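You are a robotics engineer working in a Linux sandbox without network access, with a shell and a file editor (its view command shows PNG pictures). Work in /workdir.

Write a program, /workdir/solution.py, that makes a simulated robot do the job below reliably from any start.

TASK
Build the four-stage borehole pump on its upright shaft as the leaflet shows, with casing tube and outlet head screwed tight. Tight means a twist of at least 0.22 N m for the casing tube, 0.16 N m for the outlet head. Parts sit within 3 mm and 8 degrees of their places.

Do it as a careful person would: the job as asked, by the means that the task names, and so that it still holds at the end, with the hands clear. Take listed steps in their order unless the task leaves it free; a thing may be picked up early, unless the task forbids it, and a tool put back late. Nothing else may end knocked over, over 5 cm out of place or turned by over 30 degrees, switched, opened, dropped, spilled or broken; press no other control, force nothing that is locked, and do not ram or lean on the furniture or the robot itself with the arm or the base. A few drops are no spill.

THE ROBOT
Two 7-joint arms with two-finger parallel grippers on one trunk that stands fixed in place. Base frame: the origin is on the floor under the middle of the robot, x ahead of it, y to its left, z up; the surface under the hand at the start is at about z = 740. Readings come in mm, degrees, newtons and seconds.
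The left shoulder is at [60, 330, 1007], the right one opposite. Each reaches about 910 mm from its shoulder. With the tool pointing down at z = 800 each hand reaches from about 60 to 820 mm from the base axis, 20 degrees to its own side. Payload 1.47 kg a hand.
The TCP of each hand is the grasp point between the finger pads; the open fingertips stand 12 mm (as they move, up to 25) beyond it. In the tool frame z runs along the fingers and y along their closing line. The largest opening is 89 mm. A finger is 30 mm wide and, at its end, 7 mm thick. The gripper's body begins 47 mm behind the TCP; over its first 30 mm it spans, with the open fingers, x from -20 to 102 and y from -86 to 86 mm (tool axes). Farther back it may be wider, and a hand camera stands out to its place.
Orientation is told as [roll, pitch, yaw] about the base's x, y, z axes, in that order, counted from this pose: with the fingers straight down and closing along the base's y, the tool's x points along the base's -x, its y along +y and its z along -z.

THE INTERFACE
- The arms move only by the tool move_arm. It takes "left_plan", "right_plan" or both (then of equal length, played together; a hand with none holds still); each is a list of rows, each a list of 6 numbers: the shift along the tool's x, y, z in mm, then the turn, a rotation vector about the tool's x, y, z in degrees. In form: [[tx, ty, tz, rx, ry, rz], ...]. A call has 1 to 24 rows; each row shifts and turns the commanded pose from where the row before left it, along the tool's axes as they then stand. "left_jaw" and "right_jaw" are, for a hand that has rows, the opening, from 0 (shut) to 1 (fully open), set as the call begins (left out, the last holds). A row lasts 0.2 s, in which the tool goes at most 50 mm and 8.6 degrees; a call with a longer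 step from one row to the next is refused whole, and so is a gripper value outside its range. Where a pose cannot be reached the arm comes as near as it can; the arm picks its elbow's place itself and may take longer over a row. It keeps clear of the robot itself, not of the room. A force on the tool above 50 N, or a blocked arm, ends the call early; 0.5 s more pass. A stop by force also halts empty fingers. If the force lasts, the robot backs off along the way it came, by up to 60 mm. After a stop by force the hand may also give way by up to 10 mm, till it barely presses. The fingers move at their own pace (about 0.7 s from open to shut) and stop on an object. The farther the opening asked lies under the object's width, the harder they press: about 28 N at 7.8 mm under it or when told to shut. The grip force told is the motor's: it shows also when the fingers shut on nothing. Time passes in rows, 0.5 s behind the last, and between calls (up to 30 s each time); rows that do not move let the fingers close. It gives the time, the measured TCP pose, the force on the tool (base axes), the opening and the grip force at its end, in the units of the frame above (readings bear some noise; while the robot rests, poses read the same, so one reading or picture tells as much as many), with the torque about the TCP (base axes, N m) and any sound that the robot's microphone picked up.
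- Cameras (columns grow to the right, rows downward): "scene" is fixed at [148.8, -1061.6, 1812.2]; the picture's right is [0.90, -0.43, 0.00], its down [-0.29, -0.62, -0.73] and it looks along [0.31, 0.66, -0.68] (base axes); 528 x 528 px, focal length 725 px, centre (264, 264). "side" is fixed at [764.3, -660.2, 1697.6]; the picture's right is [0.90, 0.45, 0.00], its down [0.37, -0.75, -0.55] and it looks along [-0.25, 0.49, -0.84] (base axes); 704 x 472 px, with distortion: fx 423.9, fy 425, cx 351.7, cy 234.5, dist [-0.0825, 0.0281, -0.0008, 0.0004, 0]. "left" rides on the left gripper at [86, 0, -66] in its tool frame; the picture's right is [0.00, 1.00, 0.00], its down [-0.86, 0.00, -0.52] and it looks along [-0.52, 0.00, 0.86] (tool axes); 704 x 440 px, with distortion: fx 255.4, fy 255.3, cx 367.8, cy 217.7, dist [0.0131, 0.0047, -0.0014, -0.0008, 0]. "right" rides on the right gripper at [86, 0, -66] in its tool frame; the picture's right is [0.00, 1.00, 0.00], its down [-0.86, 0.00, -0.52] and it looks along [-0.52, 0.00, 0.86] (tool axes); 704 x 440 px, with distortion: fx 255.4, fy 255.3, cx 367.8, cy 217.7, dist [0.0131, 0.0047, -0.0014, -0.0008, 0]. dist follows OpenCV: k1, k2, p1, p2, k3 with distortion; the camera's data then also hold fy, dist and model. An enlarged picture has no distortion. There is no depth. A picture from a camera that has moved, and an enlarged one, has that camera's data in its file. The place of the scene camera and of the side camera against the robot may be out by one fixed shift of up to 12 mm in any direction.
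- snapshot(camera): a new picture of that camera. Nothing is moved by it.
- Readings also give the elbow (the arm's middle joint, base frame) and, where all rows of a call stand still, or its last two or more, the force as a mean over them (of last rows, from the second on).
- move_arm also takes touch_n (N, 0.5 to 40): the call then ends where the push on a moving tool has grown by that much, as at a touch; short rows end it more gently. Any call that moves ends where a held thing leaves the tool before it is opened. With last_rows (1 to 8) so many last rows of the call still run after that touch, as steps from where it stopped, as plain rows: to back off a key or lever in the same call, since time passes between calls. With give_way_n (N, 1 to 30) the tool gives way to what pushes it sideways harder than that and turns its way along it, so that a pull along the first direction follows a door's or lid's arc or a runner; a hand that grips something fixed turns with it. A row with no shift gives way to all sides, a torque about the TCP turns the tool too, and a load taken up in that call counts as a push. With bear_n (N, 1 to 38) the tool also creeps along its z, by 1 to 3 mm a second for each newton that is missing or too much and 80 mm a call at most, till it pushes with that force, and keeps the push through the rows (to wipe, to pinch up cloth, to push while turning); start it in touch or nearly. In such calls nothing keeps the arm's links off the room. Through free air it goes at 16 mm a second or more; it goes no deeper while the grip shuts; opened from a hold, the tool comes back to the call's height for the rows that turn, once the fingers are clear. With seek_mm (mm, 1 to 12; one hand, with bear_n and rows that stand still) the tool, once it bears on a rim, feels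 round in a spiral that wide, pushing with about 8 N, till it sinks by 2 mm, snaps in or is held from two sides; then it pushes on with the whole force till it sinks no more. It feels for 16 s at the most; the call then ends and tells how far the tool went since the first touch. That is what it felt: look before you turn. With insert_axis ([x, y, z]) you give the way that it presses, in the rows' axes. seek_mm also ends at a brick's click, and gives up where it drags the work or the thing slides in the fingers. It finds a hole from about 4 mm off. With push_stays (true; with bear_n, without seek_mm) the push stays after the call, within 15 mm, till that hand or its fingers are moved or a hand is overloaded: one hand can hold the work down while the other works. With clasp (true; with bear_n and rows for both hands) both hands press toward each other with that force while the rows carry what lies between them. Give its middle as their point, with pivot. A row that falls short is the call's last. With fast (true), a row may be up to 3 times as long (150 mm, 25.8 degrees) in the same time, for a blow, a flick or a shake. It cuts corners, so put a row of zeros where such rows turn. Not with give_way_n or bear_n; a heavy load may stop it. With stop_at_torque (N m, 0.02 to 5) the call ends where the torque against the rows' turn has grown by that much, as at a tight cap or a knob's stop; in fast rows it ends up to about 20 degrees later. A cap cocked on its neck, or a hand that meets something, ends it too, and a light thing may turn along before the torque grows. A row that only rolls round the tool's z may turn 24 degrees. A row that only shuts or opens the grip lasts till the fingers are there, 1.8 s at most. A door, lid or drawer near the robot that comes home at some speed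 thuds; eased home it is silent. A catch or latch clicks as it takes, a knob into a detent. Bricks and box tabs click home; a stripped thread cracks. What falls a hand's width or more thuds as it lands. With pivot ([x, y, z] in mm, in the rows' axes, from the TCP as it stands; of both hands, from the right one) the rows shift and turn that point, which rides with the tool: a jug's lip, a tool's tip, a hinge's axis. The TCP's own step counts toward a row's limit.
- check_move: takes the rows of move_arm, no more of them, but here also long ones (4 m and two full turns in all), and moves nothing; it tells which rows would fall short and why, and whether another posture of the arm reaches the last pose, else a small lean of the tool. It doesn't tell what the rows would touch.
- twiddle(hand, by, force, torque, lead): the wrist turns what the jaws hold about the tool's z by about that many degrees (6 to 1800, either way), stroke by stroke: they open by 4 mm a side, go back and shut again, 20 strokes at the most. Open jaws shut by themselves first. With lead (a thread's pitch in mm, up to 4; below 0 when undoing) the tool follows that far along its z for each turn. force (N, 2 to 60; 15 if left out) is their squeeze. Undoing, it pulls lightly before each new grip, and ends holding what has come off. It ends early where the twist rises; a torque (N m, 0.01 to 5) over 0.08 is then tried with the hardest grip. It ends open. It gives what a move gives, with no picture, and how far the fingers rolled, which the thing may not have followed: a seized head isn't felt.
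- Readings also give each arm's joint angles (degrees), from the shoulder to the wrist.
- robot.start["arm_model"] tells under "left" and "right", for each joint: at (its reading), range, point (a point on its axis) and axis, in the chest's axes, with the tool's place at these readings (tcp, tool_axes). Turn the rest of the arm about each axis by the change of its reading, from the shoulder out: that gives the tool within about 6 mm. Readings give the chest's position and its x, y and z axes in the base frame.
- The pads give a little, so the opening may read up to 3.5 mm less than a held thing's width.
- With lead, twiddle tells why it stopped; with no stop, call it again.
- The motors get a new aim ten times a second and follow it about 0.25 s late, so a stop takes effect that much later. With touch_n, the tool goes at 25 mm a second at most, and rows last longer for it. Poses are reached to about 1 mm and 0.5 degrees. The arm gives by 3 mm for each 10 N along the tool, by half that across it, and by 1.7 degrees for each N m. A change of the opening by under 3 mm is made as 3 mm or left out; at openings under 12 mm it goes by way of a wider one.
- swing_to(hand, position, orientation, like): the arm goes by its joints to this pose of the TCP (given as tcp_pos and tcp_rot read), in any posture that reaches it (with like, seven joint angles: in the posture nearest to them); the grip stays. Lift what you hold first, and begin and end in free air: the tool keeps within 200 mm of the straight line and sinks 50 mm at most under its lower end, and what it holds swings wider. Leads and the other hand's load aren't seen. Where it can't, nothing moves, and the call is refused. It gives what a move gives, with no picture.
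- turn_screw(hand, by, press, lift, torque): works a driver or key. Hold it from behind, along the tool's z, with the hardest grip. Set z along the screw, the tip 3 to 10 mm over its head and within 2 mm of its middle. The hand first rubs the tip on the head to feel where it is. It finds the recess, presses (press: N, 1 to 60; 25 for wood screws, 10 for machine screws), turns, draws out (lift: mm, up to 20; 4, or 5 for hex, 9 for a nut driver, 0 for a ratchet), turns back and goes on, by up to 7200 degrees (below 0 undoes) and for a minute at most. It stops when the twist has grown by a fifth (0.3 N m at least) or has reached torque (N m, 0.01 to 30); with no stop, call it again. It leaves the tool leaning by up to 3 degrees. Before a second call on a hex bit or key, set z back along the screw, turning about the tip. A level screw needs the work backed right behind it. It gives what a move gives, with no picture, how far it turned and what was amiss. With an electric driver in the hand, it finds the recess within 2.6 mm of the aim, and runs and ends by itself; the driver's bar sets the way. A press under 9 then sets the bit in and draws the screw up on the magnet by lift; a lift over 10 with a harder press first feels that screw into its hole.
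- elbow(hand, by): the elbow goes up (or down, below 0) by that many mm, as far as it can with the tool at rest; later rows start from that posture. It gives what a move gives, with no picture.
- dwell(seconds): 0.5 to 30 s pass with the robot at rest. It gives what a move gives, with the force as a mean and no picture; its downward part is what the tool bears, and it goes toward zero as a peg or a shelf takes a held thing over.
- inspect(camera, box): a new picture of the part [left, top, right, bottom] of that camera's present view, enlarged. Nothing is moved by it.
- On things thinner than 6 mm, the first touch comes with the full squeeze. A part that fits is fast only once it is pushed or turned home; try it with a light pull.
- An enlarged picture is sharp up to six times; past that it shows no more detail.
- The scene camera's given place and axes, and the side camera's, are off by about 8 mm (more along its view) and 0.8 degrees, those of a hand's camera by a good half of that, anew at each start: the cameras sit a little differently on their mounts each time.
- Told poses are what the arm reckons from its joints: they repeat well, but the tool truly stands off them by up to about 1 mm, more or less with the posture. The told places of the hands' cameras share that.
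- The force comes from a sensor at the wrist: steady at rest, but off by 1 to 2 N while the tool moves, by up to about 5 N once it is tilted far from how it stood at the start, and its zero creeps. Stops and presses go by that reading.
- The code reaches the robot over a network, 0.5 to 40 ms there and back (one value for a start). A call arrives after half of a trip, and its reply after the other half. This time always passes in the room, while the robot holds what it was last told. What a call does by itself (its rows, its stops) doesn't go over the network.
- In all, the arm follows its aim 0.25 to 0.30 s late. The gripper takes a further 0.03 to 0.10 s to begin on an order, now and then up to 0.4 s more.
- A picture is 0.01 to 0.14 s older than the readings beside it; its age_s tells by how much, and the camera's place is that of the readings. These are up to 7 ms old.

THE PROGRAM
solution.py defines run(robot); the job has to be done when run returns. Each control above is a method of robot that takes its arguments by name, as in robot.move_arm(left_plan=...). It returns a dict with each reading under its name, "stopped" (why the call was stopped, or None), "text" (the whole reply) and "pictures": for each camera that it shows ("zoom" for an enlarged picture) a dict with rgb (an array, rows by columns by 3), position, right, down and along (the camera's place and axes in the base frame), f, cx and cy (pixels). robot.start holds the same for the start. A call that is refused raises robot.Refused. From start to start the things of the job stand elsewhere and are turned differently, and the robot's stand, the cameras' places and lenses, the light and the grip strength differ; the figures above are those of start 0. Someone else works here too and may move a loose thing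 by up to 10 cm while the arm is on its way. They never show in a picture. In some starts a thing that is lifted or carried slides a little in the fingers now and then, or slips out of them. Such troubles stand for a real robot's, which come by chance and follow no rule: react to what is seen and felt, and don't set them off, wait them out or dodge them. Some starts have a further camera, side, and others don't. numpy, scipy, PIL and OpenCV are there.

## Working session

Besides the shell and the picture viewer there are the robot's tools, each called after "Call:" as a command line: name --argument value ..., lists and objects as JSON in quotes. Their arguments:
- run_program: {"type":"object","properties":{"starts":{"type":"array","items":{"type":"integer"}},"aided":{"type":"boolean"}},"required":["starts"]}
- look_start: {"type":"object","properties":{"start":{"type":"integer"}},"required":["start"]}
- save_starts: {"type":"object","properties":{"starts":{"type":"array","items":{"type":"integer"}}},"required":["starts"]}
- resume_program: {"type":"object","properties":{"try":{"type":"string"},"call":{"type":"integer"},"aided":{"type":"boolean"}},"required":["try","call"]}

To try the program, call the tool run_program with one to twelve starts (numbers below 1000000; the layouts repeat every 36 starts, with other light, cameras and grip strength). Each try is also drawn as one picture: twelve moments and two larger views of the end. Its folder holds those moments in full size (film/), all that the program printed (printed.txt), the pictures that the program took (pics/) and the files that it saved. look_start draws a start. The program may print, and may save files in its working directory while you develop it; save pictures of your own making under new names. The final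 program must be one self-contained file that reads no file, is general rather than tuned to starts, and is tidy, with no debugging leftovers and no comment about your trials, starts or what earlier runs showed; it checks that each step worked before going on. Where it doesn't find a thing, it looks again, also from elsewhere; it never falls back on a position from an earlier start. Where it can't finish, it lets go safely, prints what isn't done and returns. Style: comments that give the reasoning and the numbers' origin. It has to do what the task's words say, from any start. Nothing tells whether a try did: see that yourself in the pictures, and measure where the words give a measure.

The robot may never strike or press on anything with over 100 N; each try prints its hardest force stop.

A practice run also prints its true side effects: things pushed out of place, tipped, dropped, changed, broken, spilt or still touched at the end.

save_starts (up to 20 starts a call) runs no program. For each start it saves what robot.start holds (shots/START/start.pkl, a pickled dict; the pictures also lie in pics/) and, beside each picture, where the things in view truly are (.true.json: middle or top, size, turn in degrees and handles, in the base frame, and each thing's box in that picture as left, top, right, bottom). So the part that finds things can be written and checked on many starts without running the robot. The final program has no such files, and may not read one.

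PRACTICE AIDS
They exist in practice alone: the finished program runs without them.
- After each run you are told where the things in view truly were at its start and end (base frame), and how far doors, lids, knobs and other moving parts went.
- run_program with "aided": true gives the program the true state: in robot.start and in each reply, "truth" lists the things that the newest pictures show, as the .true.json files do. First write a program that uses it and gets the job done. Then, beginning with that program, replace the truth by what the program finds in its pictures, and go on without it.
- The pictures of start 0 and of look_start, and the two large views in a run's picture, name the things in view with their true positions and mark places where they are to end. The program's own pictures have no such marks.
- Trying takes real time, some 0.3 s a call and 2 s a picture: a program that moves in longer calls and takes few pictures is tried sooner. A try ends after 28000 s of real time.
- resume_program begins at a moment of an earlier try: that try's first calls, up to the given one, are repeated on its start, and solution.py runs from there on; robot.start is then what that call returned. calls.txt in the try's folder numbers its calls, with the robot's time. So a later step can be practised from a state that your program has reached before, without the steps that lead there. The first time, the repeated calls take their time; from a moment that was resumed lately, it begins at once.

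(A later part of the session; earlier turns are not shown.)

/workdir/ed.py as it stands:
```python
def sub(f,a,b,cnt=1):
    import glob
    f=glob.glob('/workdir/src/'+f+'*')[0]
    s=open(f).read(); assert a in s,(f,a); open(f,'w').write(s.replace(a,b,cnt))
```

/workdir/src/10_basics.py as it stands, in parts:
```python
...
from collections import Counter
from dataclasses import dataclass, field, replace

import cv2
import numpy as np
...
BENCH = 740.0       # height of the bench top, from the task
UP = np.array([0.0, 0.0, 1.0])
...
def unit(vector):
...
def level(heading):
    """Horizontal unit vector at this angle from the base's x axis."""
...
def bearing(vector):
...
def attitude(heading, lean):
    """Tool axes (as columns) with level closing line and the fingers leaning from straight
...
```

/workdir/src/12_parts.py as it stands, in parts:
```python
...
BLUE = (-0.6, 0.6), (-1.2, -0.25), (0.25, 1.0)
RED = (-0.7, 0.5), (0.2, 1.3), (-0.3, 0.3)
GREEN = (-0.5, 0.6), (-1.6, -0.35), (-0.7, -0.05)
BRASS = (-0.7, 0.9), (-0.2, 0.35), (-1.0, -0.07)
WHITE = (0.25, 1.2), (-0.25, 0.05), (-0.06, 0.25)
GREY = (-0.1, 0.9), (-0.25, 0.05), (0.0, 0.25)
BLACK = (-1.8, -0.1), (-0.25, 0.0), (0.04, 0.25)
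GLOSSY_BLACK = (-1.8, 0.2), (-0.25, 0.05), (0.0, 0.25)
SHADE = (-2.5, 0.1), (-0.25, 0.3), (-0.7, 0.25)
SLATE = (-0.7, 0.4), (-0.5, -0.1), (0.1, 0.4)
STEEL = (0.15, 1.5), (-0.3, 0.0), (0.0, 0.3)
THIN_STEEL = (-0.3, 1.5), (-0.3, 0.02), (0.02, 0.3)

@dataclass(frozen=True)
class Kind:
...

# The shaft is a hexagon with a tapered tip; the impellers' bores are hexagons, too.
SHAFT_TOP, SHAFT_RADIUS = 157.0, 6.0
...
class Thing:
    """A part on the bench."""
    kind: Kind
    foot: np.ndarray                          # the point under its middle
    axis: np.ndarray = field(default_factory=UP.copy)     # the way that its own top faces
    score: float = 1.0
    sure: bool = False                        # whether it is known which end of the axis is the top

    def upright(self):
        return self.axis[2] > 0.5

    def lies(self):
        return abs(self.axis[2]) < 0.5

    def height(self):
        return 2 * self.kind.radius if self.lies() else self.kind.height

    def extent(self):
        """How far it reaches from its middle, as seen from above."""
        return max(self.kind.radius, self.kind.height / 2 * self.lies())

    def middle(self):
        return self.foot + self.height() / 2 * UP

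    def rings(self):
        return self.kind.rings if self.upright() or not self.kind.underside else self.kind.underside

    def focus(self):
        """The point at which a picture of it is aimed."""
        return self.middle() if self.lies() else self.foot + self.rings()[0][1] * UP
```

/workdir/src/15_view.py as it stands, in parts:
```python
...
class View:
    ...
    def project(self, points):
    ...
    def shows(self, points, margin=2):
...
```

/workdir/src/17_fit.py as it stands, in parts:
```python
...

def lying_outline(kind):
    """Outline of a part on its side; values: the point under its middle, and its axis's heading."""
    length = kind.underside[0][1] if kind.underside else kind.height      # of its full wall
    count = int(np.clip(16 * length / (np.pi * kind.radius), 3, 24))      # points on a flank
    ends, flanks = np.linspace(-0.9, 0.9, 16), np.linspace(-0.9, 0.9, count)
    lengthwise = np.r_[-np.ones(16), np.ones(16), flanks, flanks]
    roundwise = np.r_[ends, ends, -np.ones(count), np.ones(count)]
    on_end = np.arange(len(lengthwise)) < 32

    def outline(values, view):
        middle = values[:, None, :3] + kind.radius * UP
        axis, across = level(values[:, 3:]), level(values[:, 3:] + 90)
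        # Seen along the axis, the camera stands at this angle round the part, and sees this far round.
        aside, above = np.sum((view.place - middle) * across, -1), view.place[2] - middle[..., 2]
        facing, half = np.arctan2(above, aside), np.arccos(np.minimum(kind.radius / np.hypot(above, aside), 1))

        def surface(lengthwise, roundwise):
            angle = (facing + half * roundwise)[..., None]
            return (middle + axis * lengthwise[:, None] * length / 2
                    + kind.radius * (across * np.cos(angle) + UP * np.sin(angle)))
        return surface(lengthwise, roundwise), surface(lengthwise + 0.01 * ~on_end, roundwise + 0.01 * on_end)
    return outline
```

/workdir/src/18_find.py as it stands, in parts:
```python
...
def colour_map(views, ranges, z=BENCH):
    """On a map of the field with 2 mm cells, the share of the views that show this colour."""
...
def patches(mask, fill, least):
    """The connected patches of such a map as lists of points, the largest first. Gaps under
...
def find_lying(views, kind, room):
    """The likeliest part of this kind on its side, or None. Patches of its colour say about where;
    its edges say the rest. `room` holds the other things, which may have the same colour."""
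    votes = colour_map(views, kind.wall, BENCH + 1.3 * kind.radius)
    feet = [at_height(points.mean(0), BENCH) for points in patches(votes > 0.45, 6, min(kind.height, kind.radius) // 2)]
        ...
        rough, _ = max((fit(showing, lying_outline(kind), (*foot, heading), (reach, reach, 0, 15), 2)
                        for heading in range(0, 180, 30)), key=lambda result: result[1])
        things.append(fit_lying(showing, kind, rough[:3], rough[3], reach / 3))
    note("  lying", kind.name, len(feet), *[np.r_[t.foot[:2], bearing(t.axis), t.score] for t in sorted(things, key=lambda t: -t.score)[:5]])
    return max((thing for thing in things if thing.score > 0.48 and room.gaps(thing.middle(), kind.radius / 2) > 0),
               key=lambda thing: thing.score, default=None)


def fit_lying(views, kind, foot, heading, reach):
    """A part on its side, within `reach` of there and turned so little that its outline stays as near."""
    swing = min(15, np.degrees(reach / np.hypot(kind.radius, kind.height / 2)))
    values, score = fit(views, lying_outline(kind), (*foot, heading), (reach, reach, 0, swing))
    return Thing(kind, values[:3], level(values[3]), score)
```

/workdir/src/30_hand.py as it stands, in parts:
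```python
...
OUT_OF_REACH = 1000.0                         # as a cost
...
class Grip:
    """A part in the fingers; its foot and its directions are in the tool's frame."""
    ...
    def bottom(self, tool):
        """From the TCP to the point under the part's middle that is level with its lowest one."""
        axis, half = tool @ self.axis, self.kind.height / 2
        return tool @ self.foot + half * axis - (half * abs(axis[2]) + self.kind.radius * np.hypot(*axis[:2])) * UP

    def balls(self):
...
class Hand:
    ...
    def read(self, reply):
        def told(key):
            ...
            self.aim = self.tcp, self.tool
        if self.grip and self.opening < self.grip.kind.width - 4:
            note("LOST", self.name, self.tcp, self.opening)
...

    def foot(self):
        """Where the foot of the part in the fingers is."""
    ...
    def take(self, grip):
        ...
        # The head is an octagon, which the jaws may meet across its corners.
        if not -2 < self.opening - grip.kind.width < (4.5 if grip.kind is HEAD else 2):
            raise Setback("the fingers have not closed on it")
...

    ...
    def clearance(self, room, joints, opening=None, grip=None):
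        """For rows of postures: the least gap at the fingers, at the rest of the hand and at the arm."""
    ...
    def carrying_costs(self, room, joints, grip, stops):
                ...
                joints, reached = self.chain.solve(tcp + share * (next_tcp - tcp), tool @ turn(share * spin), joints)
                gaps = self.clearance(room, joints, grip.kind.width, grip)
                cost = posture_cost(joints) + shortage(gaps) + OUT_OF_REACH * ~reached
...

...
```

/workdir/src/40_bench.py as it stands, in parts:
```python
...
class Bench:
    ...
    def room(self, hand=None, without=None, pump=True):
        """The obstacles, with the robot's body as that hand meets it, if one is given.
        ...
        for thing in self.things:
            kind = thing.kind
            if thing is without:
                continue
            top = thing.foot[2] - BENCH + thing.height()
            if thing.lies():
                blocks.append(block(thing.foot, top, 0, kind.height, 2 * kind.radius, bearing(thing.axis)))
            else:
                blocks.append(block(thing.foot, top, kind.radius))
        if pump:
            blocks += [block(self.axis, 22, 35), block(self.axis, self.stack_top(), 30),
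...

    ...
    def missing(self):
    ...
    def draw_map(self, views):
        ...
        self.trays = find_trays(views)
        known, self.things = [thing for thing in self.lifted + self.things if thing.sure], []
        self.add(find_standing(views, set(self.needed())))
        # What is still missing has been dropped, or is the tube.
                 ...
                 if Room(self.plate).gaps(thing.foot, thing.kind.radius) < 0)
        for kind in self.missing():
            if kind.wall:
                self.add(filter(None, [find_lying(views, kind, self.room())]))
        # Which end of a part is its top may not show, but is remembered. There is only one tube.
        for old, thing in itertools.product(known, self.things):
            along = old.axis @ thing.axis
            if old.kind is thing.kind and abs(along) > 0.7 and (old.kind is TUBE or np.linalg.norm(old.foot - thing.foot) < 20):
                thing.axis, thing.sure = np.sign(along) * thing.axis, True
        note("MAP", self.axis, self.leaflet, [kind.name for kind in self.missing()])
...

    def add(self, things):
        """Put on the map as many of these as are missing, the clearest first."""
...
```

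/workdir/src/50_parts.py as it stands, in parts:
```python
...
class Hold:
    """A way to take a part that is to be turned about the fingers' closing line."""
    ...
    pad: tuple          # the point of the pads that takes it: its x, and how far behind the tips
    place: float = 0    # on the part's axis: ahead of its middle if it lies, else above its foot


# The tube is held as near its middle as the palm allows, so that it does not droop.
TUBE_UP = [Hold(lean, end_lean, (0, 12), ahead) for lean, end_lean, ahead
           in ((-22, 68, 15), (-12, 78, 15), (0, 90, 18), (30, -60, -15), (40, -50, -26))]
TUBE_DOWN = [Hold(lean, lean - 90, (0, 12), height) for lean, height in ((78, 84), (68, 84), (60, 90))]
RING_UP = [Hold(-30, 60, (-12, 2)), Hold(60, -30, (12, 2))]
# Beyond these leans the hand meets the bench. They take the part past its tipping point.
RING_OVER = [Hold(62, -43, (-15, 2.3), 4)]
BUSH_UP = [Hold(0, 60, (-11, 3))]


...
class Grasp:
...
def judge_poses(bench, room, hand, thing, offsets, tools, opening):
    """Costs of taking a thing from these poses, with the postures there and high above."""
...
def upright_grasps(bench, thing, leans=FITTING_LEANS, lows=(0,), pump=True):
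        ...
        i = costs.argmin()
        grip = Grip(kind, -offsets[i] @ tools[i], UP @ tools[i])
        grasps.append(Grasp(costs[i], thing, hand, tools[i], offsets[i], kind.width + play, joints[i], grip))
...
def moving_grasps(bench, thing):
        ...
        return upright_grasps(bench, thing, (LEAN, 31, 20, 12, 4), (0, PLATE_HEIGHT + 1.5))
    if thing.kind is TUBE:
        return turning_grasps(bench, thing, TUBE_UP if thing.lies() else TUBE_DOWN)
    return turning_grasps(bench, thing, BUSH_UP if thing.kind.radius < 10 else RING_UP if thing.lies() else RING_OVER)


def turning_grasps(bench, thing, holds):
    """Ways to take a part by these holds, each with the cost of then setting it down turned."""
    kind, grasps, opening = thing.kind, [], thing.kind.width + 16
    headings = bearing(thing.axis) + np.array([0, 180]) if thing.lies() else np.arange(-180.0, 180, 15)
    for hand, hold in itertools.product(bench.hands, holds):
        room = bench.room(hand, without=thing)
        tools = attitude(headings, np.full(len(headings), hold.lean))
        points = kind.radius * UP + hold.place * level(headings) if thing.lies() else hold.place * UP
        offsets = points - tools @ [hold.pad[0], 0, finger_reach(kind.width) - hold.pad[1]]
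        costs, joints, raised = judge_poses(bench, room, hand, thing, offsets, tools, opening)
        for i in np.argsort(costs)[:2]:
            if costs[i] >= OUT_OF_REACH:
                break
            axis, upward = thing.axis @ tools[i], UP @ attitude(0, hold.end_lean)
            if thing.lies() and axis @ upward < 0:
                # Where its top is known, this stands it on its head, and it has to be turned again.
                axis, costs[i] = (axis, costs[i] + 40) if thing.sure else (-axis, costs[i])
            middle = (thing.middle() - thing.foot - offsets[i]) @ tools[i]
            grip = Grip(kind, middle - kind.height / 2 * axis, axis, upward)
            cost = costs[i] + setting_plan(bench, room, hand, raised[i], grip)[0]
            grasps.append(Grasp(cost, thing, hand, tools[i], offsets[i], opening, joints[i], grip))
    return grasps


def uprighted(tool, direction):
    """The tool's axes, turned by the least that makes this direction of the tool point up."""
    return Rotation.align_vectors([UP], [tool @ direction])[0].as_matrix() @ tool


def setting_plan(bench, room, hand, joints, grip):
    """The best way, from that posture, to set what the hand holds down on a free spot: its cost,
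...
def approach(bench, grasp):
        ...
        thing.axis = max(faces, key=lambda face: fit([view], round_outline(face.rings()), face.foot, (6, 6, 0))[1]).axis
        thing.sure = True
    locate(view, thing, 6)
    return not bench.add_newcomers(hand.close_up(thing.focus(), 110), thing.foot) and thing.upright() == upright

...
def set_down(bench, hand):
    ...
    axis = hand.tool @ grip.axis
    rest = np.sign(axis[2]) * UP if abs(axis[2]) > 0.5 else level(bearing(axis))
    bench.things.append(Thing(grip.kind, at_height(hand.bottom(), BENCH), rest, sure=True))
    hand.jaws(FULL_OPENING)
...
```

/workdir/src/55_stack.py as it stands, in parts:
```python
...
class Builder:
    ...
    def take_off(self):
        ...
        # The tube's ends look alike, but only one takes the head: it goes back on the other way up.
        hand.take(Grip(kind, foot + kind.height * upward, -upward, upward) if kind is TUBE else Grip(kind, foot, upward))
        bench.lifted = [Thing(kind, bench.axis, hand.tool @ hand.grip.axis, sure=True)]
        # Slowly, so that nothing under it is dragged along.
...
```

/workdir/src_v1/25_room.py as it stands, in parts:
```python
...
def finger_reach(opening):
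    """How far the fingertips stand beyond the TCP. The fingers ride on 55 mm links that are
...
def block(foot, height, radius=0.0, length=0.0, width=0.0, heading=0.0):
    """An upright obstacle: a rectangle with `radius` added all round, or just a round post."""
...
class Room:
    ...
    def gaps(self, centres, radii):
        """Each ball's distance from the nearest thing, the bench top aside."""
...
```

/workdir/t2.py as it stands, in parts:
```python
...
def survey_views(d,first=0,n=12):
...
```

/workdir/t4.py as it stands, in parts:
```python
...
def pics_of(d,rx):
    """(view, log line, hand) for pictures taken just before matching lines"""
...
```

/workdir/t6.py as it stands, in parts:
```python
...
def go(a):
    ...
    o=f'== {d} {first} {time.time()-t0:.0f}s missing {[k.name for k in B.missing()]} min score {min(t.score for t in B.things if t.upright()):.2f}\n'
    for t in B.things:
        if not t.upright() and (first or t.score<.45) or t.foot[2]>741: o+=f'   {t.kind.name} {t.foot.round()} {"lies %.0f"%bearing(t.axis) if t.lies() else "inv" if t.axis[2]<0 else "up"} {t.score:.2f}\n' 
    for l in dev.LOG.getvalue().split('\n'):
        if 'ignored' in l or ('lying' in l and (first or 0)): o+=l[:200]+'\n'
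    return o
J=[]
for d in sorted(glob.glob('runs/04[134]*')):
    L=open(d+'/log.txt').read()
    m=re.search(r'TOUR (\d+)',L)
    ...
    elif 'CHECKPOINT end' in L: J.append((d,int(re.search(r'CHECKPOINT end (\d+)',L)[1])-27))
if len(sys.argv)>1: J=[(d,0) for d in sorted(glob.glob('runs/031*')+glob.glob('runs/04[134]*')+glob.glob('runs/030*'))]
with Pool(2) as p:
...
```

```bash
cd /workdir; grep -h -E "^(DROP|SKIP|HARD|LOST|TOUR)" runs/046*/log.txt | cut -c1-120; cat > t7.py <<'E'
from t4 import *
ims=[]
for d in ('runs/046_start1','runs/046_start7'):
  for f,cal,l,pt,rad in pics_of(d,'^DROP'):
    if l.count('[')<2 or ', -1.0,' in l:
        im=cv2.imread(f);cv2.putText(im,d[-1]+l[4:22],(5,30),0,1,(0,0,255),2);ims.append(cv2.resize(im,(620,388)))
ims+=[np.zeros_like(ims[0])]*3
cv2.imwrite('v/a.png',np.vstack([np.hstack(ims[i:i+3]) for i in range(0,len(ims)-3,3)]))
E
python t7.py
```

```text
DROP stage impeller 38 [520.0, 340.0, 740.0]
DROP poppet 50 [700.0, 420.0, 740.0]
DROP outlet head 63 [440.0, -260.0, 740.0] [-80.0, -231.28, 1.0, 0.73]
DROP stage impeller 76 [400.0, 80.0, 740.0] [-32.5, -11.88, 1.0, 0.91]
DROP outlet head 89 [440.0, -260.0, 740.0] [44.0, -52.86, 1.0, 0.87]
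DROP stage impeller 102 [440.0, -200.0, 740.0]
DROP outlet head 115 [420.0, -400.0, 740.0]
HARD stage impeller
DROP stage impeller 127 [680.0, -380.0, 740.0] [12.56, -46.88, 1.0, 0.92]
DROP stage impeller 139 [680.0, -380.0, 740.0] [25.73, -33.0, 1.0, 0.92]
DROP stage impeller 151 [680.0, -380.0, 740.0] [6.73, 29.5, 1.0, 0.93]
DROP stage impeller 163 [680.0, -380.0, 740.0] [34.26, 1.5, 1.0, 0.93]
DROP stage impeller 175 [680.0, -380.0, 740.0]
TOUR 175
DROP stage impeller 38 [600.0, 320.0, 740.0] [42.68, -6.27, 1.0, 0.9]
DROP poppet 50 [560.0, 400.0, 740.0] [-78.08, -25.21, 1.0, 0.88]
SKIP outlet head it is not where it was
DROP stage impeller 72 [580.0, 400.0, 740.0] [-27.5, 32.87, 1.0, 0.91]
DROP poppet 86 [520.0, -240.0, 740.0]
DROP stage impeller 99 [600.0, 320.0, 740.0] [-52.03, -36.89, 1.0, 0.92]
DROP stage impeller 112 [440.0, -420.0, 740.0]
DROP stage impeller 125 [620.0, 360.0, 740.0] [-28.07, -23.89, 1.0, 0.92]
DROP stage impeller 137 [620.0, 360.0, 740.0] [55.29, 10.98, 1.0, 0.91]
DROP stage impeller 150 [560.0, 400.0, 740.0] [36.5, -8.69, 1.0, 0.92]
DROP stage impeller 162 [420.0, 220.0, 740.0] [10.0, 27.89, 1.0, 0.92]
DROP stage impeller 174 [620.0, 360.0, 740.0] [14.35, -29.45, 1.0, 0.91]
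DROP stage impeller 187 [700.0, -400.0, 740.0] [-4.3, -42.5, 1.0, 0.93]
DROP stage impeller 199 [700.0, -400.0, 740.0] [-20.6, -52.0, 1.0, 0.92]
DROP stage impeller 212 [700.0, -400.0, 740.0] [-22.78, -1.0, 1.0, 0.93]
DROP stage impeller 225 [620.0, 360.0, 740.0] [46.27, -11.86, 1.0, 0.92]
DROP stage impeller 238 [700.0, -400.0, 740.0] [20.0, 27.0, 1.0, 0.93]
TOUR 238
```

View /workdir/v/a.png

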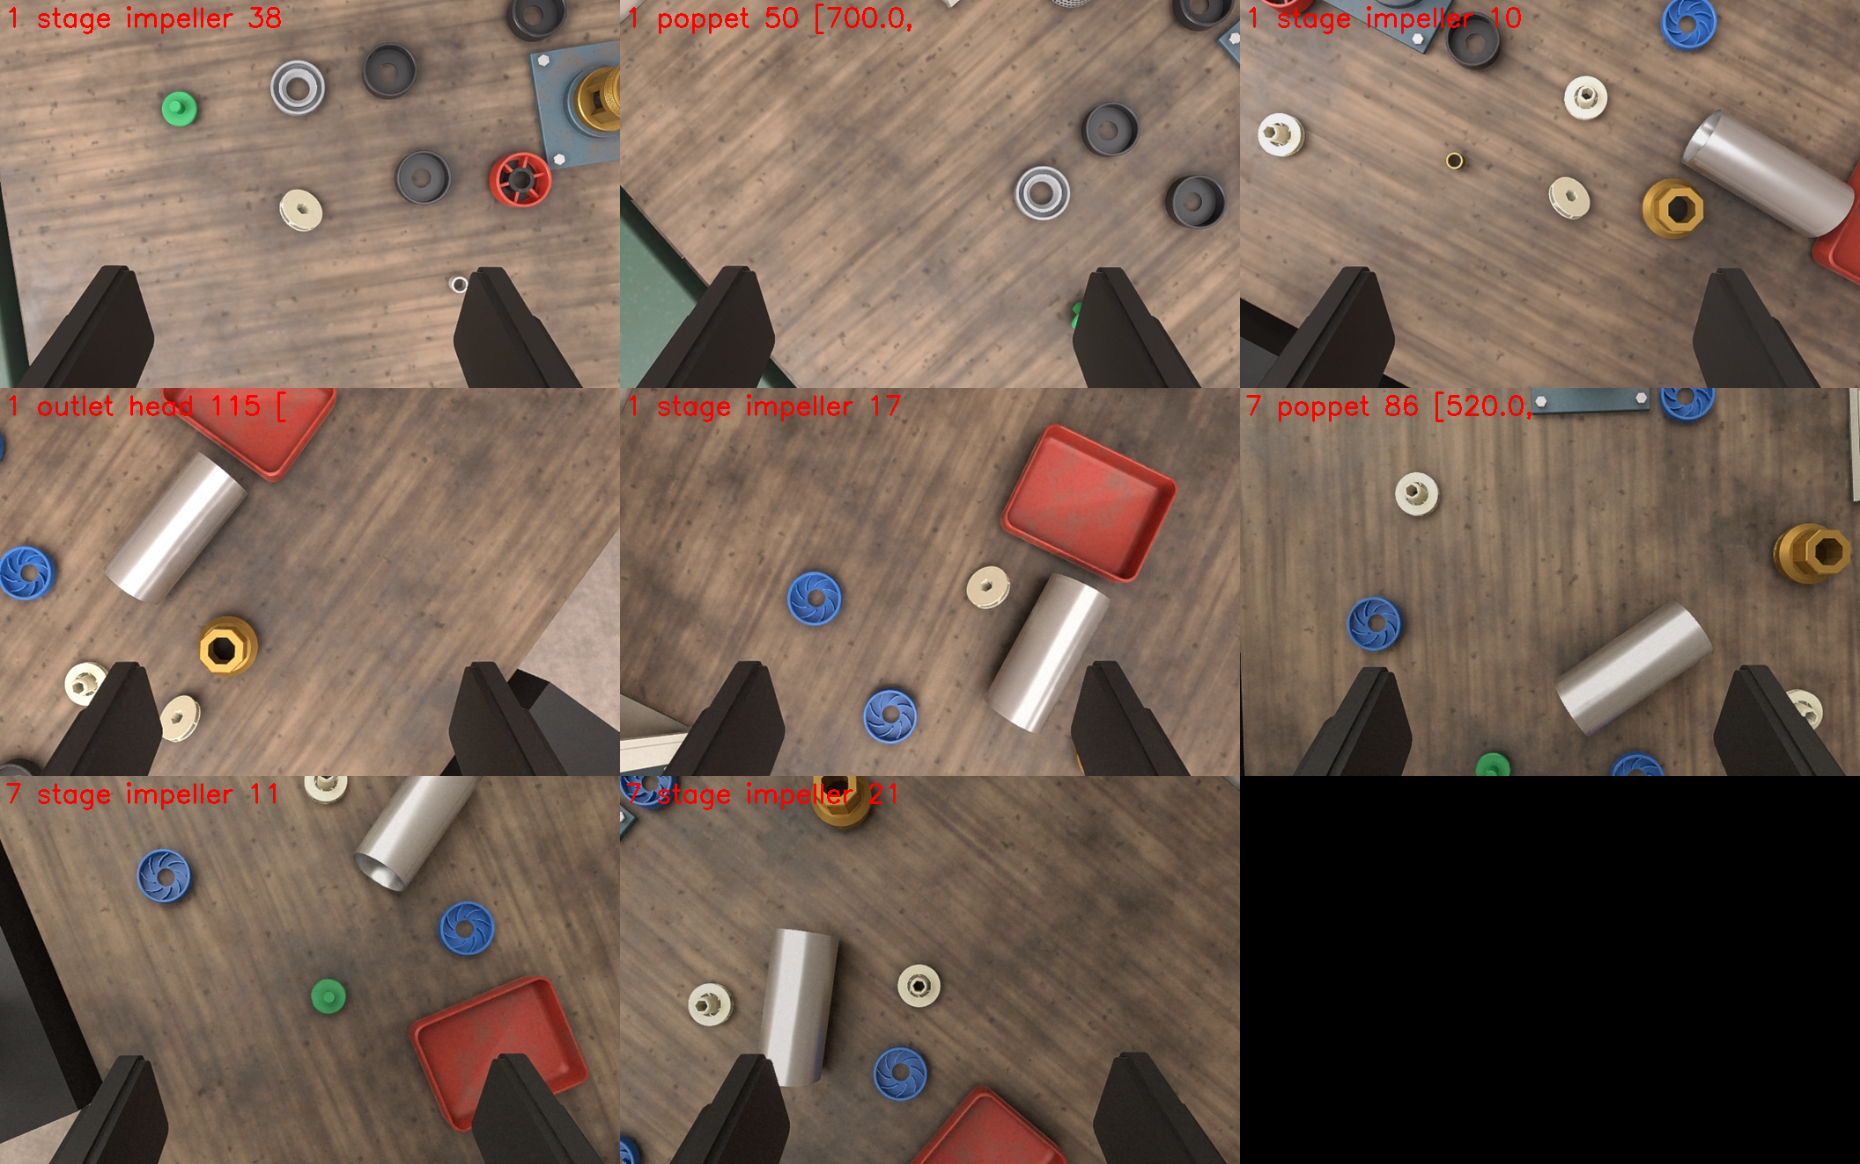

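```bash
cd /workdir; cat > t7.py <<'E'
from t4 import *
S=survey_views('runs/046_start1',175)
m=colour_map(S,GREEN,BENCH+10);P=patches(m>.45,6,8);print([(p.mean(0),len(p)) for p in P[:4]])
pp=[p.mean(0) for p in P if 20<len(p)<400 and p.mean(0)[1]<560][0]
rows=[]
for c in (np.r_[pp,752],np.array([484,369,753.]),np.array([441,-217,753.])):
    ims=[]
    for v in S:
        if v.shows(c,25):
            u,w=v.project(c).astype(int);im=cv2.copyMakeBorder(v.rgb[...,::-1],35,35,35,35,0)[w:w+70,u:u+70];ims.append(cv2.resize(im,(280,280),interpolation=cv2.INTER_CUBIC))
    rows.append(np.hstack((ims+[np.zeros((280,280,3),np.uint8)]*5)[:5]))
cv2.imwrite('v/a.png',np.vstack(rows))
E
python t7.py; grep CHECKP runs/046_start1/log.txt
```

```text
[(array([511.32, 391.31]), 153)]
CHECKPOINT end 200
```

View /workdir/v/a.png

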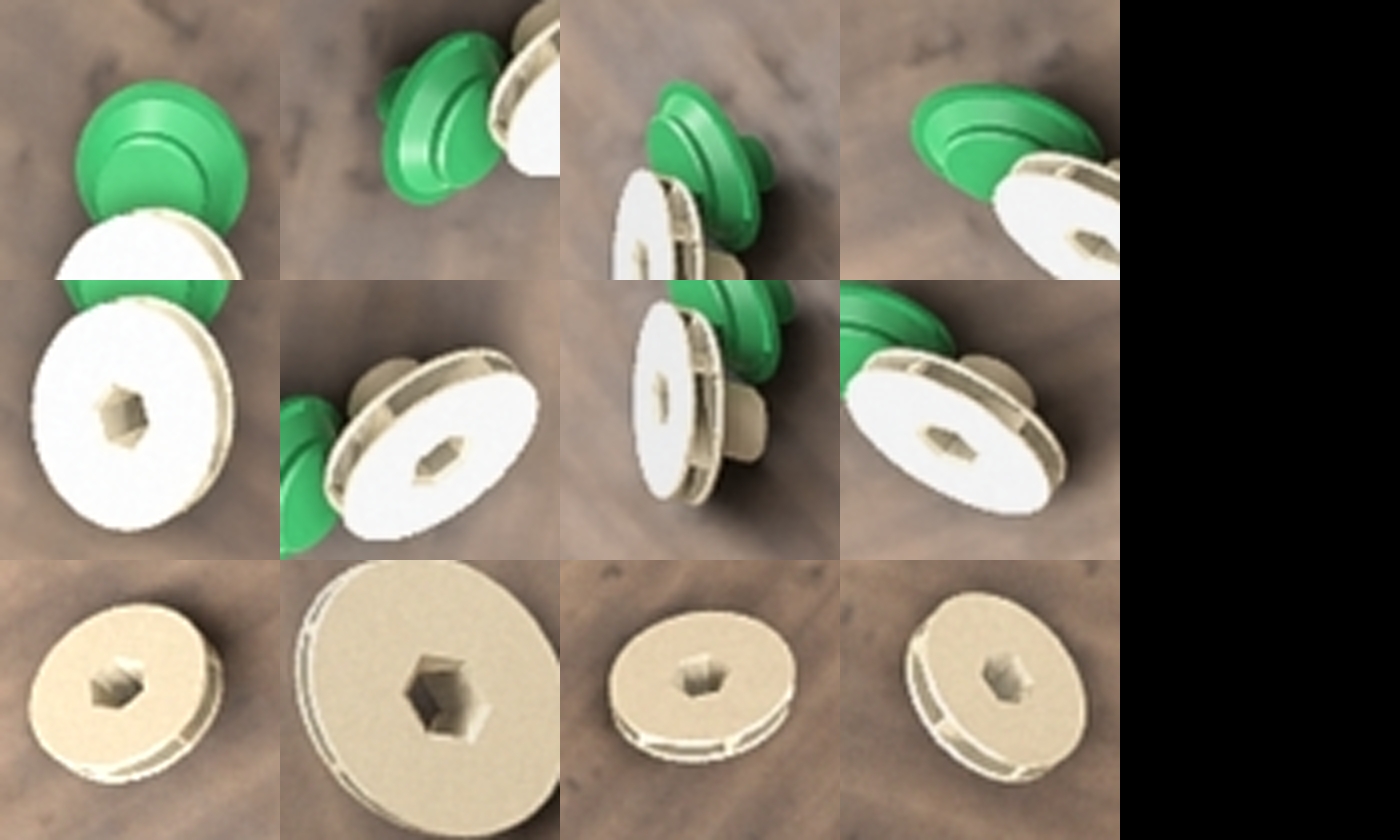

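```bash
cd /workdir; cp -r src src_v2; python - <<'E'
from ed import sub
s=open('src/12_parts.py').read()
a=s.index('@dataclass(frozen=True)');b=s.index('# The shaft is a hexagon')
s=s[:a]+'''@dataclass(frozen=True, eq=False)
class Kind:
    """A kind of round part. Measures are in mm, from pictures; heights count from its foot."""
    name: str
    profile: tuple      # corners (radius, height) of the convex shape that wraps it, from its foot up
    rings: tuple        # round edges (radius, height) that show from above, the clearest first
    bands: tuple        # (radius, height, colour) of places that tell it from the other kinds
    width: float = 0    # across the wall by which it is held for fitting
    low: float = 0      # the lowest that a finger's corner then comes
    side: tuple = ()    # its colour when it has fallen over
    underside: tuple = ()       # round edges that show when it stands on its head, if they are others

    @cached_property
    def radius(self):
        return max(radius for radius, _ in self.profile)

    @cached_property
    def height(self):
        return self.profile[-1][1]

    def wall(self):
        """The heights between which it is widest."""
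        return np.array([height for radius, height in self.profile if radius == self.radius])

    def reach(self, cosine):
        """How far it reaches from its middle in a direction at this cosine to its axis."""
        sine = np.sqrt(max(1 - cosine ** 2, 0))
        return max(radius * sine + (height - self.height / 2) * cosine for radius, height in self.profile)

    def toppled(self, heading):
        """Its axis when it has fallen over: it then lies on the last stretch of its profile."""
        wider, higher = np.subtract(self.profile[-1], self.profile[-2])
        return unit(higher * level(heading) + wider * UP)


STRAINER = Kind("strainer ring", ((29.5, 0), (29.5, 26)), ((28.2, 26), (29.6, 26)),
                ((28.85, 26, THIN_STEEL), (18, 0, SHADE)), 59, 15, STEEL)
SPACER = Kind("thrust spacer", ((8.3, 0), (8.3, 12)), ((6.2, 11.5), (8.3, 11.5)),
              ((7.3, 11.5, BRASS), (2, 6, SHADE)), 16.5, 2.5, BRASS)
CUP = Kind("stage cup", ((22, 0), (27, 3), (27, 15.5)), ((24.1, 15), (27, 15), (9.5, 3)),
           ((25.5, 15, GLOSSY_BLACK),), 54, 4.5, BLACK, ((27, 12.2), (23.8, 12.2), (22, 15), (11.7, 15)))
IMPELLER = Kind("stage impeller", ((5.6, 0), (21.5, 0), (21.5, 8), (8.2, 21)), ((21.5, 7.7), (12, 8), (5.4, 21)),
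                ((15, 8, WHITE), (19.5, 8, WHITE)), 16.5, 11, IVORY)
DIFFUSER = Kind("stage diffuser", ((22, 0), (27, 3), (27, 11.5)), ((24, 11.3), (27, 11.3), (8.9, 3.8)),
                ((25.5, 11.3, BLUE),), 54, 4, BLUE, ((27, 8), (23.7, 8), (21.9, 11), (10.8, 11), (9, 8)))
SLEEVE = Kind("bearing sleeve", ((8.1, 0), (8.1, 11)), ((6, 11), (8.1, 11)),
              ((7, 11, WHITE), (2, 6, SHADE)), 16, 2.5, WHITE)
SPIDER = Kind("bearing spider", ((22, 0), (27, 3), (27, 18.5)), ((24, 18.5), (27, 18.5), (12.5, 14), (8.6, 14)),
              ((25.5, 18.5, RED),), 54, 5, RED, ((27, 15), (23.7, 15), (21, 17.5), (12.5, 16)))
SEAT = Kind("valve seat", ((22, 0), (27, 3), (27, 12.5)), ((23.8, 12.5), (27, 12.5), (19, 10.5), (11.8, 7.5)),
            ((25.5, 12.5, GREY), (15, 9, GREY)), 54, 4, GREY,
            ((27, 9.5), (23.8, 9.5), (21.9, 12.5), (13.6, 12.5), (11.8, 9.5)))
POPPET = Kind("poppet", ((10.5, 0), (17.5, 7), (17.5, 8.5), (6, 21)), ((17.5, 8.5), (5.1, 21)),
              ((12, 8.5, GREEN),), 12, 12, GREEN)
HEAD = Kind("outlet head", ((26.2, 0), (29.8, 7), (29.8, 17), (21, 43)), ((12.8, 43), (20, 43), (24.3, 21), (29.8, 17)),
            ((20, 43, BRASS), (5, 40, SHADE)), 42, 27, BRASS, ((19.7, 42.5), (26.1, 42.5), (29.6, 35), (13.1, 22)))
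TUBE = Kind("casing tube", ((30, 0), (30, 138)), ((28.5, 138), (30, 138)), ((29.2, 138, THIN_STEEL),), 59.5, 108, STEEL)
BASE = Kind("pump base", ((62, 0), (62, 60)), ((24, 60), (26.5, 60)), ((15, 48, BRASS), (50, 8, SLATE)))

LOOSE_KINDS = TUBE, HEAD, STRAINER, SPIDER, DIFFUSER, SEAT, CUP, IMPELLER, POPPET, SPACER, SLEEVE  # dev

'''+s[b:]
a=s.index('    def upright(self)')
s=s[:a]+'''    def upright(self):
        return self.axis[2] > 0.9

    def lies(self):
        return abs(self.axis[2]) < 0.9

    def middle(self):
        return self.foot + self.kind.reach(-self.axis[2]) * UP

    def top(self):
        return self.middle()[2] + self.kind.reach(self.axis[2]) - BENCH

    def length(self):
        """As seen from above, along the way that its axis heads."""
        return 2 * max(self.kind.reach(sign * np.hypot(*self.axis[:2])) for sign in (1, -1))

    def extent(self):
        return max(self.kind.radius, self.length() / 2)

    def rings(self):
        return self.kind.rings if self.upright() or not self.kind.underside else self.kind.underside

    def focus(self):
        """The point at which a picture of it is aimed."""
        return self.middle() if self.lies() else self.foot + self.rings()[0][1] * UP
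'''
s=s.replace('GREY = (-0.1','IVORY = (0.25, 1.2), (-0.25, 0.05), (-0.2, 0.25)\nGREY = (-0.1')
open('src/12_parts.py','w').write(s)
sub('10','from dataclasses import dataclass, field, replace\n','from dataclasses import dataclass, field, replace\nfrom functools import cached_property\n')
s=open('src/17_fit.py').read()
a=s.index('def lying_outline')
s=s[:a]+'''def lying_outline(kind):
    """Outline of a part that has fallen over; values: the point under its middle, and its axis's heading."""
    rise, ends = kind.toppled(0.0)[2], kind.wall()
    face_up = rise < -0.5                     # it then shows whole circles, but not its top
    count = 0 if face_up else int(np.clip(16 * np.ptp(ends) / (np.pi * kind.radius), 3, 24))
    # Each point has a radius, a height, a share of the way round, and runs either round or along.
    arcs = [(*corner, share, 1) for corner in kind.profile[:-1 if face_up else None] for share in np.linspace(-0.95, 0.95, 16)]
    flanks = [(kind.radius, height, side, 0) for side in (-1, 1) for height in np.linspace(*ends, count + 2)[1:-1]]
    radii, heights, shares, on_arc = np.array(arcs + flanks).T[..., None]

    def outline(values, view):
        middle = values[:, None, :3] + kind.reach(-rise) * UP
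        axis, across = kind.toppled(values[:, 3:]), level(values[:, 3:] + 90)
        over = np.cross(axis, across)
        # Seen along the axis, the camera stands at this angle round the part, and sees this far round.
        aside, above = (np.sum((view.place - middle) * way, -1, keepdims=True) for way in (across, over))
        half = np.pi if face_up else np.arccos(np.minimum(kind.radius / np.hypot(above, aside), 1))

        def surface(heights, shares):
            angle = np.arctan2(above, aside) + half * shares
            return middle + axis * (heights - kind.height / 2) + radii * (across * np.cos(angle) + over * np.sin(angle))
        return surface(heights, shares), surface(heights + 0.1 * (1 - on_arc), shares + 0.01 * on_arc)
    return outline
'''
open('src/17_fit.py','w').write(s)
sub('18','''colour_map(views, kind.wall, BENCH + 1.3 * kind.radius)''','''colour_map(views, kind.side, BENCH + 1.3 * kind.reach(-kind.toppled(0.0)[2]))''')
sub('18','for heading in range(0, 180, 30)), key','for heading in range(0, 180 if len(kind.profile) == 2 else 360, 30)), key')
sub('18','level(values[3]), score)','kind.toppled(values[3]), score)')
sub('18','''The likeliest part of this kind on its side, or None.''','''The likeliest fallen part of this kind, or None.''')
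sub('18','''A part on its side, within''','''A fallen part, within''')
sub('40','''            kind = thing.kind
            if thing is without:
                continue
            top = thing.foot[2] - BENCH + thing.height()
            if thing.lies():
                blocks.append(block(thing.foot, top, 0, kind.height, 2 * kind.radius, bearing(thing.axis)))
            else:
                blocks.append(block(thing.foot, top, kind.radius))
''','''            shape = (0, thing.length(), 2 * thing.kind.radius, bearing(thing.axis)) if thing.lies() else (thing.kind.radius,)
            if thing is not without:
                blocks.append(block(thing.foot, thing.top(), *shape))
''')
sub('40','''            if kind.wall:
                self.add(filter(None, [find_lying(views, kind, self.room())]))''','''            self.add(filter(None, [find_lying(views, kind, self.room())]))''')
sub('40','''        for kind in self.missing():
''','''        for kind in self.missing().elements():
''')
E
cat >> t6.py <<'E'
E
python - <<'E'
s=open('/workdir/t6.py').read()
s=s.replace("glob.glob('runs/04[134]*')):\n    L","glob.glob('runs/04[36]*')):\n    L")
s=s.replace("if len(sys.argv)>1","J.append(('runs/045_start12',487))\nif len(sys.argv)>1")
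s=s.replace("""    for l in dev.LOG""","""    for t in B.things:
        if t.lies() and len(t.kind.profile)>2:
            S=[v for v in V if v.shows(t.middle())]
            o+=f'      {t.kind.name} other way {fit_lying(S,t.kind,t.foot,bearing(t.axis)+180,5).score:.2f} vs {fit_lying(S,t.kind,t.foot,bearing(t.axis),5).score:.2f}\\n'
    for l in dev.LOG""")
s=s.replace("('lying' in l and (first or 0))","('lying' in l and first and 'tube' not in l)")
open('/workdir/t6.py','w').write(s)
E
time python t6.py 2>&1 | cut -c1-150| tail -70
```

```text
   bearing sleeve [519. 336. 740.] lies 92 0.62
   casing tube [ 551. -447.  740.] lies 55 0.78
      stage cup other way 0.62 vs 0.67
      stage diffuser other way 0.75 vs 0.77
  lying strainer ring 17 [400.23, -339.66, 59.84, 0.69] [548.12, -449.71, 53.81, 0.2] [323.37, 572.62, 93.55, 0.17] [313.58, 114.35, 8.38, 0.14] [359.
  lying thrust spacer 8 [558.94, 236.1, 73.61, 0.57]
  lying stage cup 55 [662.74, 278.7, -74.89, 0.65] [571.31, -490.6, -33.54, 0.39] [542.31, -535.78, -19.77, 0.38] [472.67, 545.91, -66.86, 0.36] [495.
  lying stage diffuser 5 [680.55, 79.83, 89.31, 0.77] [411.96, -117.96, 98.45, 0.24]
  lying bearing sleeve 28 [519.38, 336.27, 91.67, 0.62] [499.11, 551.33, 80.92, 0.24] [376.25, -357.76, 40.58, 0.16] [340.01, 74.72, -1.59, 0.15] [298
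== runs/043_start11 189 34s missing [] min score 0.78
   valve seat [594. 435. 740.] inv 0.82
   strainer ring [457. 160. 740.] lies 58 0.61
   thrust spacer [579. 216. 740.] lies 106 0.70
   stage cup [702. 400. 740.] lies -74 0.76
   stage diffuser [ 420. -278.  740.] lies 15 0.78
   bearing sleeve [ 621. -283.  740.] lies 120 0.71
   casing tube [441. -92. 740.] lies 119 0.69
      stage cup other way 0.55 vs 0.76
      stage diffuser other way 0.68 vs 0.78
  lying strainer ring 28 [456.96, 160.1, 58.12, 0.61] [639.66, 602.17, 81.4, 0.24] [558.89, 600.08, 115.59, 0.22] [387.66, 600.35, -3.66, 0.18] [423.6
  lying thrust spacer 10 [579.09, 215.52, 105.83, 0.7]
  lying stage cup 77 [701.8, 399.76, -74.21, 0.76] [403.17, -56.94, 25.92, 0.34] [470.08, -148.18, 118.22, 0.32] [276.25, -405.08, 3.7, 0.21] [567.96,
  lying stage diffuser 4 [419.98, -278.24, 15.0, 0.78]
  lying bearing sleeve 25 [620.96, -282.62, 119.71, 0.71] [658.89, 559.37, -0.43, 0.19] [627.77, 545.47, 28.55, 0.1] [427.09, -70.43, 16.82, 0.09] [26
== runs/043_start5 190 29s missing [] min score 0.59
   valve seat [625. 364. 740.] inv 0.79
   stage cup [491. 361. 740.] lies -106 0.70
   stage diffuser [ 463. -280.  740.] lies 90 0.81
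   bearing sleeve [ 541. -217.  740.] lies 74 0.70
   casing tube [ 619. -350.  740.] lies 144 0.74
      stage cup other way 0.57 vs 0.70
      stage diffuser other way 0.69 vs 0.81
  lying stage cup 88 [491.35, 361.09, -105.57, 0.7] [495.11, -497.66, 174.53, 0.4] [504.85, 457.11, -75.11, 0.26] [543.11, 89.96, -90.34, 0.21] [580.7
  lying stage diffuser 5 [462.94, -279.58, 89.65, 0.81]
  lying bearing sleeve 30 [541.43, -216.97, 73.77, 0.7] [459.02, -61.7, -2.1, 0.14] [503.26, -72.91, -0.66, 0.11] [417.69, -21.33, -1.81, 0.1] [299.65
== runs/046_start1 175 32s missing ['poppet'] min score 0.75
   stage impeller [487. 369. 740.] lies -39 0.72
   stage impeller [ 440. -216.  740.] lies 159 0.70
   stage impeller [ 622. -398.  740.] lies 161 0.65
   casing tube [ 552. -368.  740.] lies 87 0.74
      stage impeller other way 0.25 vs 0.72
      stage impeller other way 0.25 vs 0.70
      stage impeller other way 0.31 vs 0.64
  lying stage impeller 12 [487.05, 369.04, -38.55, 0.72] [440.47, -216.39, 159.07, 0.7] [621.99, -398.26, 161.35, 0.65] [330.06, 622.44, 108.23, 0.1] 
  lying stage impeller 12 [440.47, -216.39, 159.07, 0.7] [621.99, -398.26, 161.35, 0.65] [330.06, 622.44, 108.23, 0.1] [568.76, -349.85, -31.18, 0.09]
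  lying stage impeller 12 [621.99, -398.26, 161.35, 0.65] [330.06, 622.44, 108.23, 0.1] [568.76, -349.85, -31.18, 0.09] [271.57, -265.02, 176.48, 0.08
  lying poppet 1 [511.02, 385.79, 2.17, 0.57]
== runs/046_start7 238 17s missing [] min score 0.77
   casing tube [ 591. -324.  740.] lies 32 0.71
multiprocessing.pool.RemoteTraceback: 
"""
Traceback (most recent call last):
  File "/workdir/t6.py", line 11, in go
    o=f'== {d} {first} {time.time()-t0:.0f}s missing {[k.name for k in B.missing()]} min score {min(t.score for t in B.things if t.upright()):.2f}\n'
                                                                                                ~~~^^^^^^^^^^^^^^^^^^^^^^^^^^^^^^^^^^^^^^^^^^
ValueError: min() iterable argument is empty
"""

The above exception was the direct cause of the following exception:

Traceback (most recent call last):
  File "/workdir/t6.py", line 30, in <module>
    for o in p.imap(go,J): print(o,end='')
             ~~~~~~^^^^^^
ValueError: min() iterable argument is empty
real	1m22.295s
user	2m26.035s
sys	0m3.519s
```

```bash
cd /workdir; python - <<'E'
from ed import sub
sub('18','''    return max((thing for thing in things if thing.score > 0.48 and room.gaps(thing.middle(), kind.radius / 2) > 0),
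               key=lambda thing: thing.score, default=None)
''','''    return max((thing for thing in things if thing.score > 0.48), key=lambda thing: thing.score, default=None)
''')
sub('18','kind.toppled(values[3]), score)','kind.toppled(values[3]), score, not kind.ends_alike())')
sub('18','range(0, 180 if len(kind.profile) == 2 else 360, 30)','range(0, 180 if kind.ends_alike() else 360, 30)')
sub('12','''    def wall(self):
''','''    def ends_alike(self):
        return len(self.profile) == 2

    def wall(self):
''')
sub('40','''        known, self.things = [thing for thing in self.lifted + self.things if thing.sure], []
''','''        known, self.things = [thing for thing in self.lifted + self.things if thing.kind is TUBE and thing.sure], []
''')
sub('40','''        # Which end of a part is its top may not show, but is remembered. There is only one tube.
''','''        # Which end of the tube is its top does not show, but is remembered unless it has turned much.
''')
sub('40','''            if old.kind is thing.kind and abs(along) > 0.7 and (old.kind is TUBE or np.linalg.norm(old.foot - thing.foot) < 20):
''','''            if thing.kind is TUBE and abs(along) > 0.7:
''')
sub('30','''    kind: Kind
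    foot: np.ndarray
    axis: np.ndarray
    upward''','''    kind: Kind
    width: float
    foot: np.ndarray
    axis: np.ndarray
    upward''')
sub('30','''        axis, half = tool @ self.axis, self.kind.height / 2
        return tool @ self.foot + half * axis - (half * abs(axis[2]) + self.kind.radius * np.hypot(*axis[:2])) * UP
''','''        axis = tool @ self.axis
        return tool @ self.foot + self.kind.height / 2 * axis - self.kind.reach(-axis[2]) * UP
''')
sub('30','self.opening < self.grip.kind.width - 4','self.opening < self.grip.width - 4')
sub('30','self.opening - grip.kind.width <','self.opening - grip.width <')
sub('30','self.clearance(room, joints, grip.kind.width, grip)','self.clearance(room, joints, grip.width, grip)')
sub('50','Grip(kind, -offsets[i] @ tools[i], UP @ tools[i])','Grip(kind, kind.width, -offsets[i] @ tools[i], UP @ tools[i])')
sub('55','''        hand.take(Grip(kind, foot + kind.height * upward, -upward, upward) if kind is TUBE else Grip(kind, foot, upward))
''','''        foot, axis = (foot + kind.height * upward, -upward) if kind is TUBE else (foot, upward)
        hand.take(Grip(kind, kind.width, foot, axis, upward))
''')
sub('50','''    place: float = 0    # on the part's axis: ahead of its middle if it lies, else above its foot
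''','''    place: float = 0    # on the part's axis: from the middle of its wall towards the end that is on top
''')
sub('50','''TUBE_UP = [Hold(lean, end_lean, (0, 12), ahead) for lean, end_lean, ahead
           in ((-22, 68, 15), (-12, 78, 15), (0, 90, 18), (30, -60, -15), (40, -50, -26))]
TUBE_DOWN = [Hold(lean, lean - 90, (0, 12), height) for lean, height in ((78, 84), (68, 84), (60, 90))]
RING_UP = [Hold(-30, 60, (-12, 2)), Hold(60, -30, (12, 2))]
# Beyond these leans the hand meets the bench. They take the part past its tipping point.
RING_OVER = [Hold(62, -43, (-15, 2.3), 4)]
BUSH_UP = [Hold(0, 60, (-11, 3))]
''','''TUBE_UP = [Hold(lean, end_lean, (0, 12), place) for lean, end_lean, place
           in ((-22, 68, 15), (-12, 78, 15), (0, 90, 18), (30, -60, 15), (40, -50, 26))]
TUBE_DOWN = [Hold(lean, lean - 90, (0, 12), place) for lean, place in ((78, 15), (68, 15), (60, 21))]
# Beyond leans of 62 and -43 degrees the hand meets the bench. That is enough to take a ring past its
# tipping point; the head has to be laid on its side first.
RING_OVER = [Hold(62, -43, (-15, 2.3))]
RING_UP = [Hold(-30, 60, (-12, 2)), Hold(60, -30, (12, 2))]
BUSH_UP = [Hold(0, 60, (-11, 3))]
DISC_UP = [Hold(62, -38, (-3.5, 3)), Hold(-30, 62, (-3.5, 3))]
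HEAD_UP = [Hold(62, -38, (-3, 6)), Hold(-30, 62, (-3, 6))]
HEAD_DOWN = [Hold(44, -27, (0, 8)), Hold(62, -9, (0, 8))]
''')
sub('50','''    if thing.kind is TUBE:
        return turning_grasps(bench, thing, TUBE_UP if thing.lies() else TUBE_DOWN)
    return turning_grasps(bench, thing, BUSH_UP if thing.kind.radius < 10 else RING_UP if thing.lies() else RING_OVER)
''','''    if thing.lies():
        holds = {TUBE: TUBE_UP, HEAD: HEAD_UP, IMPELLER: DISC_UP, POPPET: DISC_UP, SPACER: BUSH_UP, SLEEVE: BUSH_UP}
        return turning_grasps(bench, thing, holds.get(thing.kind, RING_UP))
    return turning_grasps(bench, thing, {TUBE: TUBE_DOWN, HEAD: HEAD_DOWN}.get(thing.kind, RING_OVER))
''')
s=open('src/50_parts.py').read()
a=s.index('def turning_grasps');b=s.index('def uprighted')
s=s[:a]+'''def turning_grasps(bench, thing, holds):
    """Ways to take a part by these holds, each with the cost of then setting it down turned."""
    kind, grasps, width = thing.kind, [], 2 * thing.kind.radius
    headings = bearing(thing.axis) + np.array([0, 180]) if thing.lies() else np.arange(-180.0, 180, 15)
    wall = thing.middle() - thing.foot + (kind.wall().mean() - kind.height / 2) * thing.axis
    for hand, hold in itertools.product(bench.hands, holds):
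        room = bench.room(hand, without=thing)
        tools, upward = attitude(headings, np.full(len(headings), hold.lean)), UP @ attitude(0, hold.end_lean)
        # The end of the axis that is on top, for a part that lies once it has been turned.
        senses = np.sign((tools @ upward if thing.lies() else np.tile(UP, (len(tools), 1))) @ thing.axis)
        pad = [hold.pad[0], 0, finger_reach(width) - hold.pad[1]]
        offsets = wall + np.outer(hold.place * senses, thing.axis) - tools @ pad
        costs, joints, raised = judge_poses(bench, room, hand, thing, offsets, tools, width + 16)
        for i in np.argsort(costs)[:2]:
            if costs[i] >= OUT_OF_REACH:
                break
            axis = thing.axis @ tools[i]
            if thing.lies() and senses[i] < 0:
                # Where its top is known, this stands it on its head, and it has to be turned again.
                axis, costs[i] = (axis, costs[i] + 40) if thing.sure else (-axis, costs[i])
            middle = (thing.middle() - thing.foot - offsets[i]) @ tools[i]
            grip = Grip(kind, width, middle - kind.height / 2 * axis, axis, upward)
            cost = costs[i] + setting_plan(bench, room, hand, raised[i], grip)[0]
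            grasps.append(Grasp(cost, thing, hand, tools[i], offsets[i], width + 16, joints[i], grip))
    return grasps


'''+s[b:]
open('src/50_parts.py','w').write(s)
sub('50','''    rest = np.sign(axis[2]) * UP if abs(axis[2]) > 0.5 else level(bearing(axis))
''','''    rest = max((UP, -UP, grip.kind.toppled(bearing(axis))), key=lambda rest: rest @ axis)
''')
sub('50','''.axis
        thing.sure = True
''','''.axis
''')
E
grep -n "\.height()\|kind.width\|\.wall\b" src/*.py | cut -c1-150
```

```text
src/17_fit.py:57:    return arcs_outline(shape[np.abs(shape @ across) < kind.width / 2 - 1])
src/17_fit.py:73:    rise, ends = kind.toppled(0.0)[2], kind.wall()
src/50_parts.py:73:    offsets = np.outer(lows, UP) - behind[:, None] * level(headings) - tools @ [-FINGER_HALF_WIDTH, 0, finger_reach(kind.width)]
src/50_parts.py:76:        costs, joints, _ = judge_poses(bench, room, hand, thing, offsets, tools, kind.width + play)
src/50_parts.py:79:        grip = Grip(kind, kind.width, -offsets[i] @ tools[i], UP @ tools[i])
src/50_parts.py:80:        grasps.append(Grasp(costs[i], thing, hand, tools[i], offsets[i], kind.width + play, joints[i], grip))
src/50_parts.py:99:    wall = thing.middle() - thing.foot + (kind.wall().mean() - kind.height / 2) * thing.axis
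src/55_stack.py:231:        hand.go(hand.aim[0] + 4 * UP, within=4, opening=kind.width + 12)
src/55_stack.py:273:        if not hand.line(tcp, touch_n=TOUCH, opening=kind.width + 20):
src/55_stack.py:298:        tcp = axis + (height + kind.low) * UP - tool @ [-FINGER_HALF_WIDTH, 0, finger_reach(kind.width)]
src/55_stack.py:299:        hand.go(at_height(tcp, hand.aim[0][2]), opening=kind.width + 12)
src/55_stack.py:307:        hand.take(Grip(kind, kind.width, foot, axis, upward))
```

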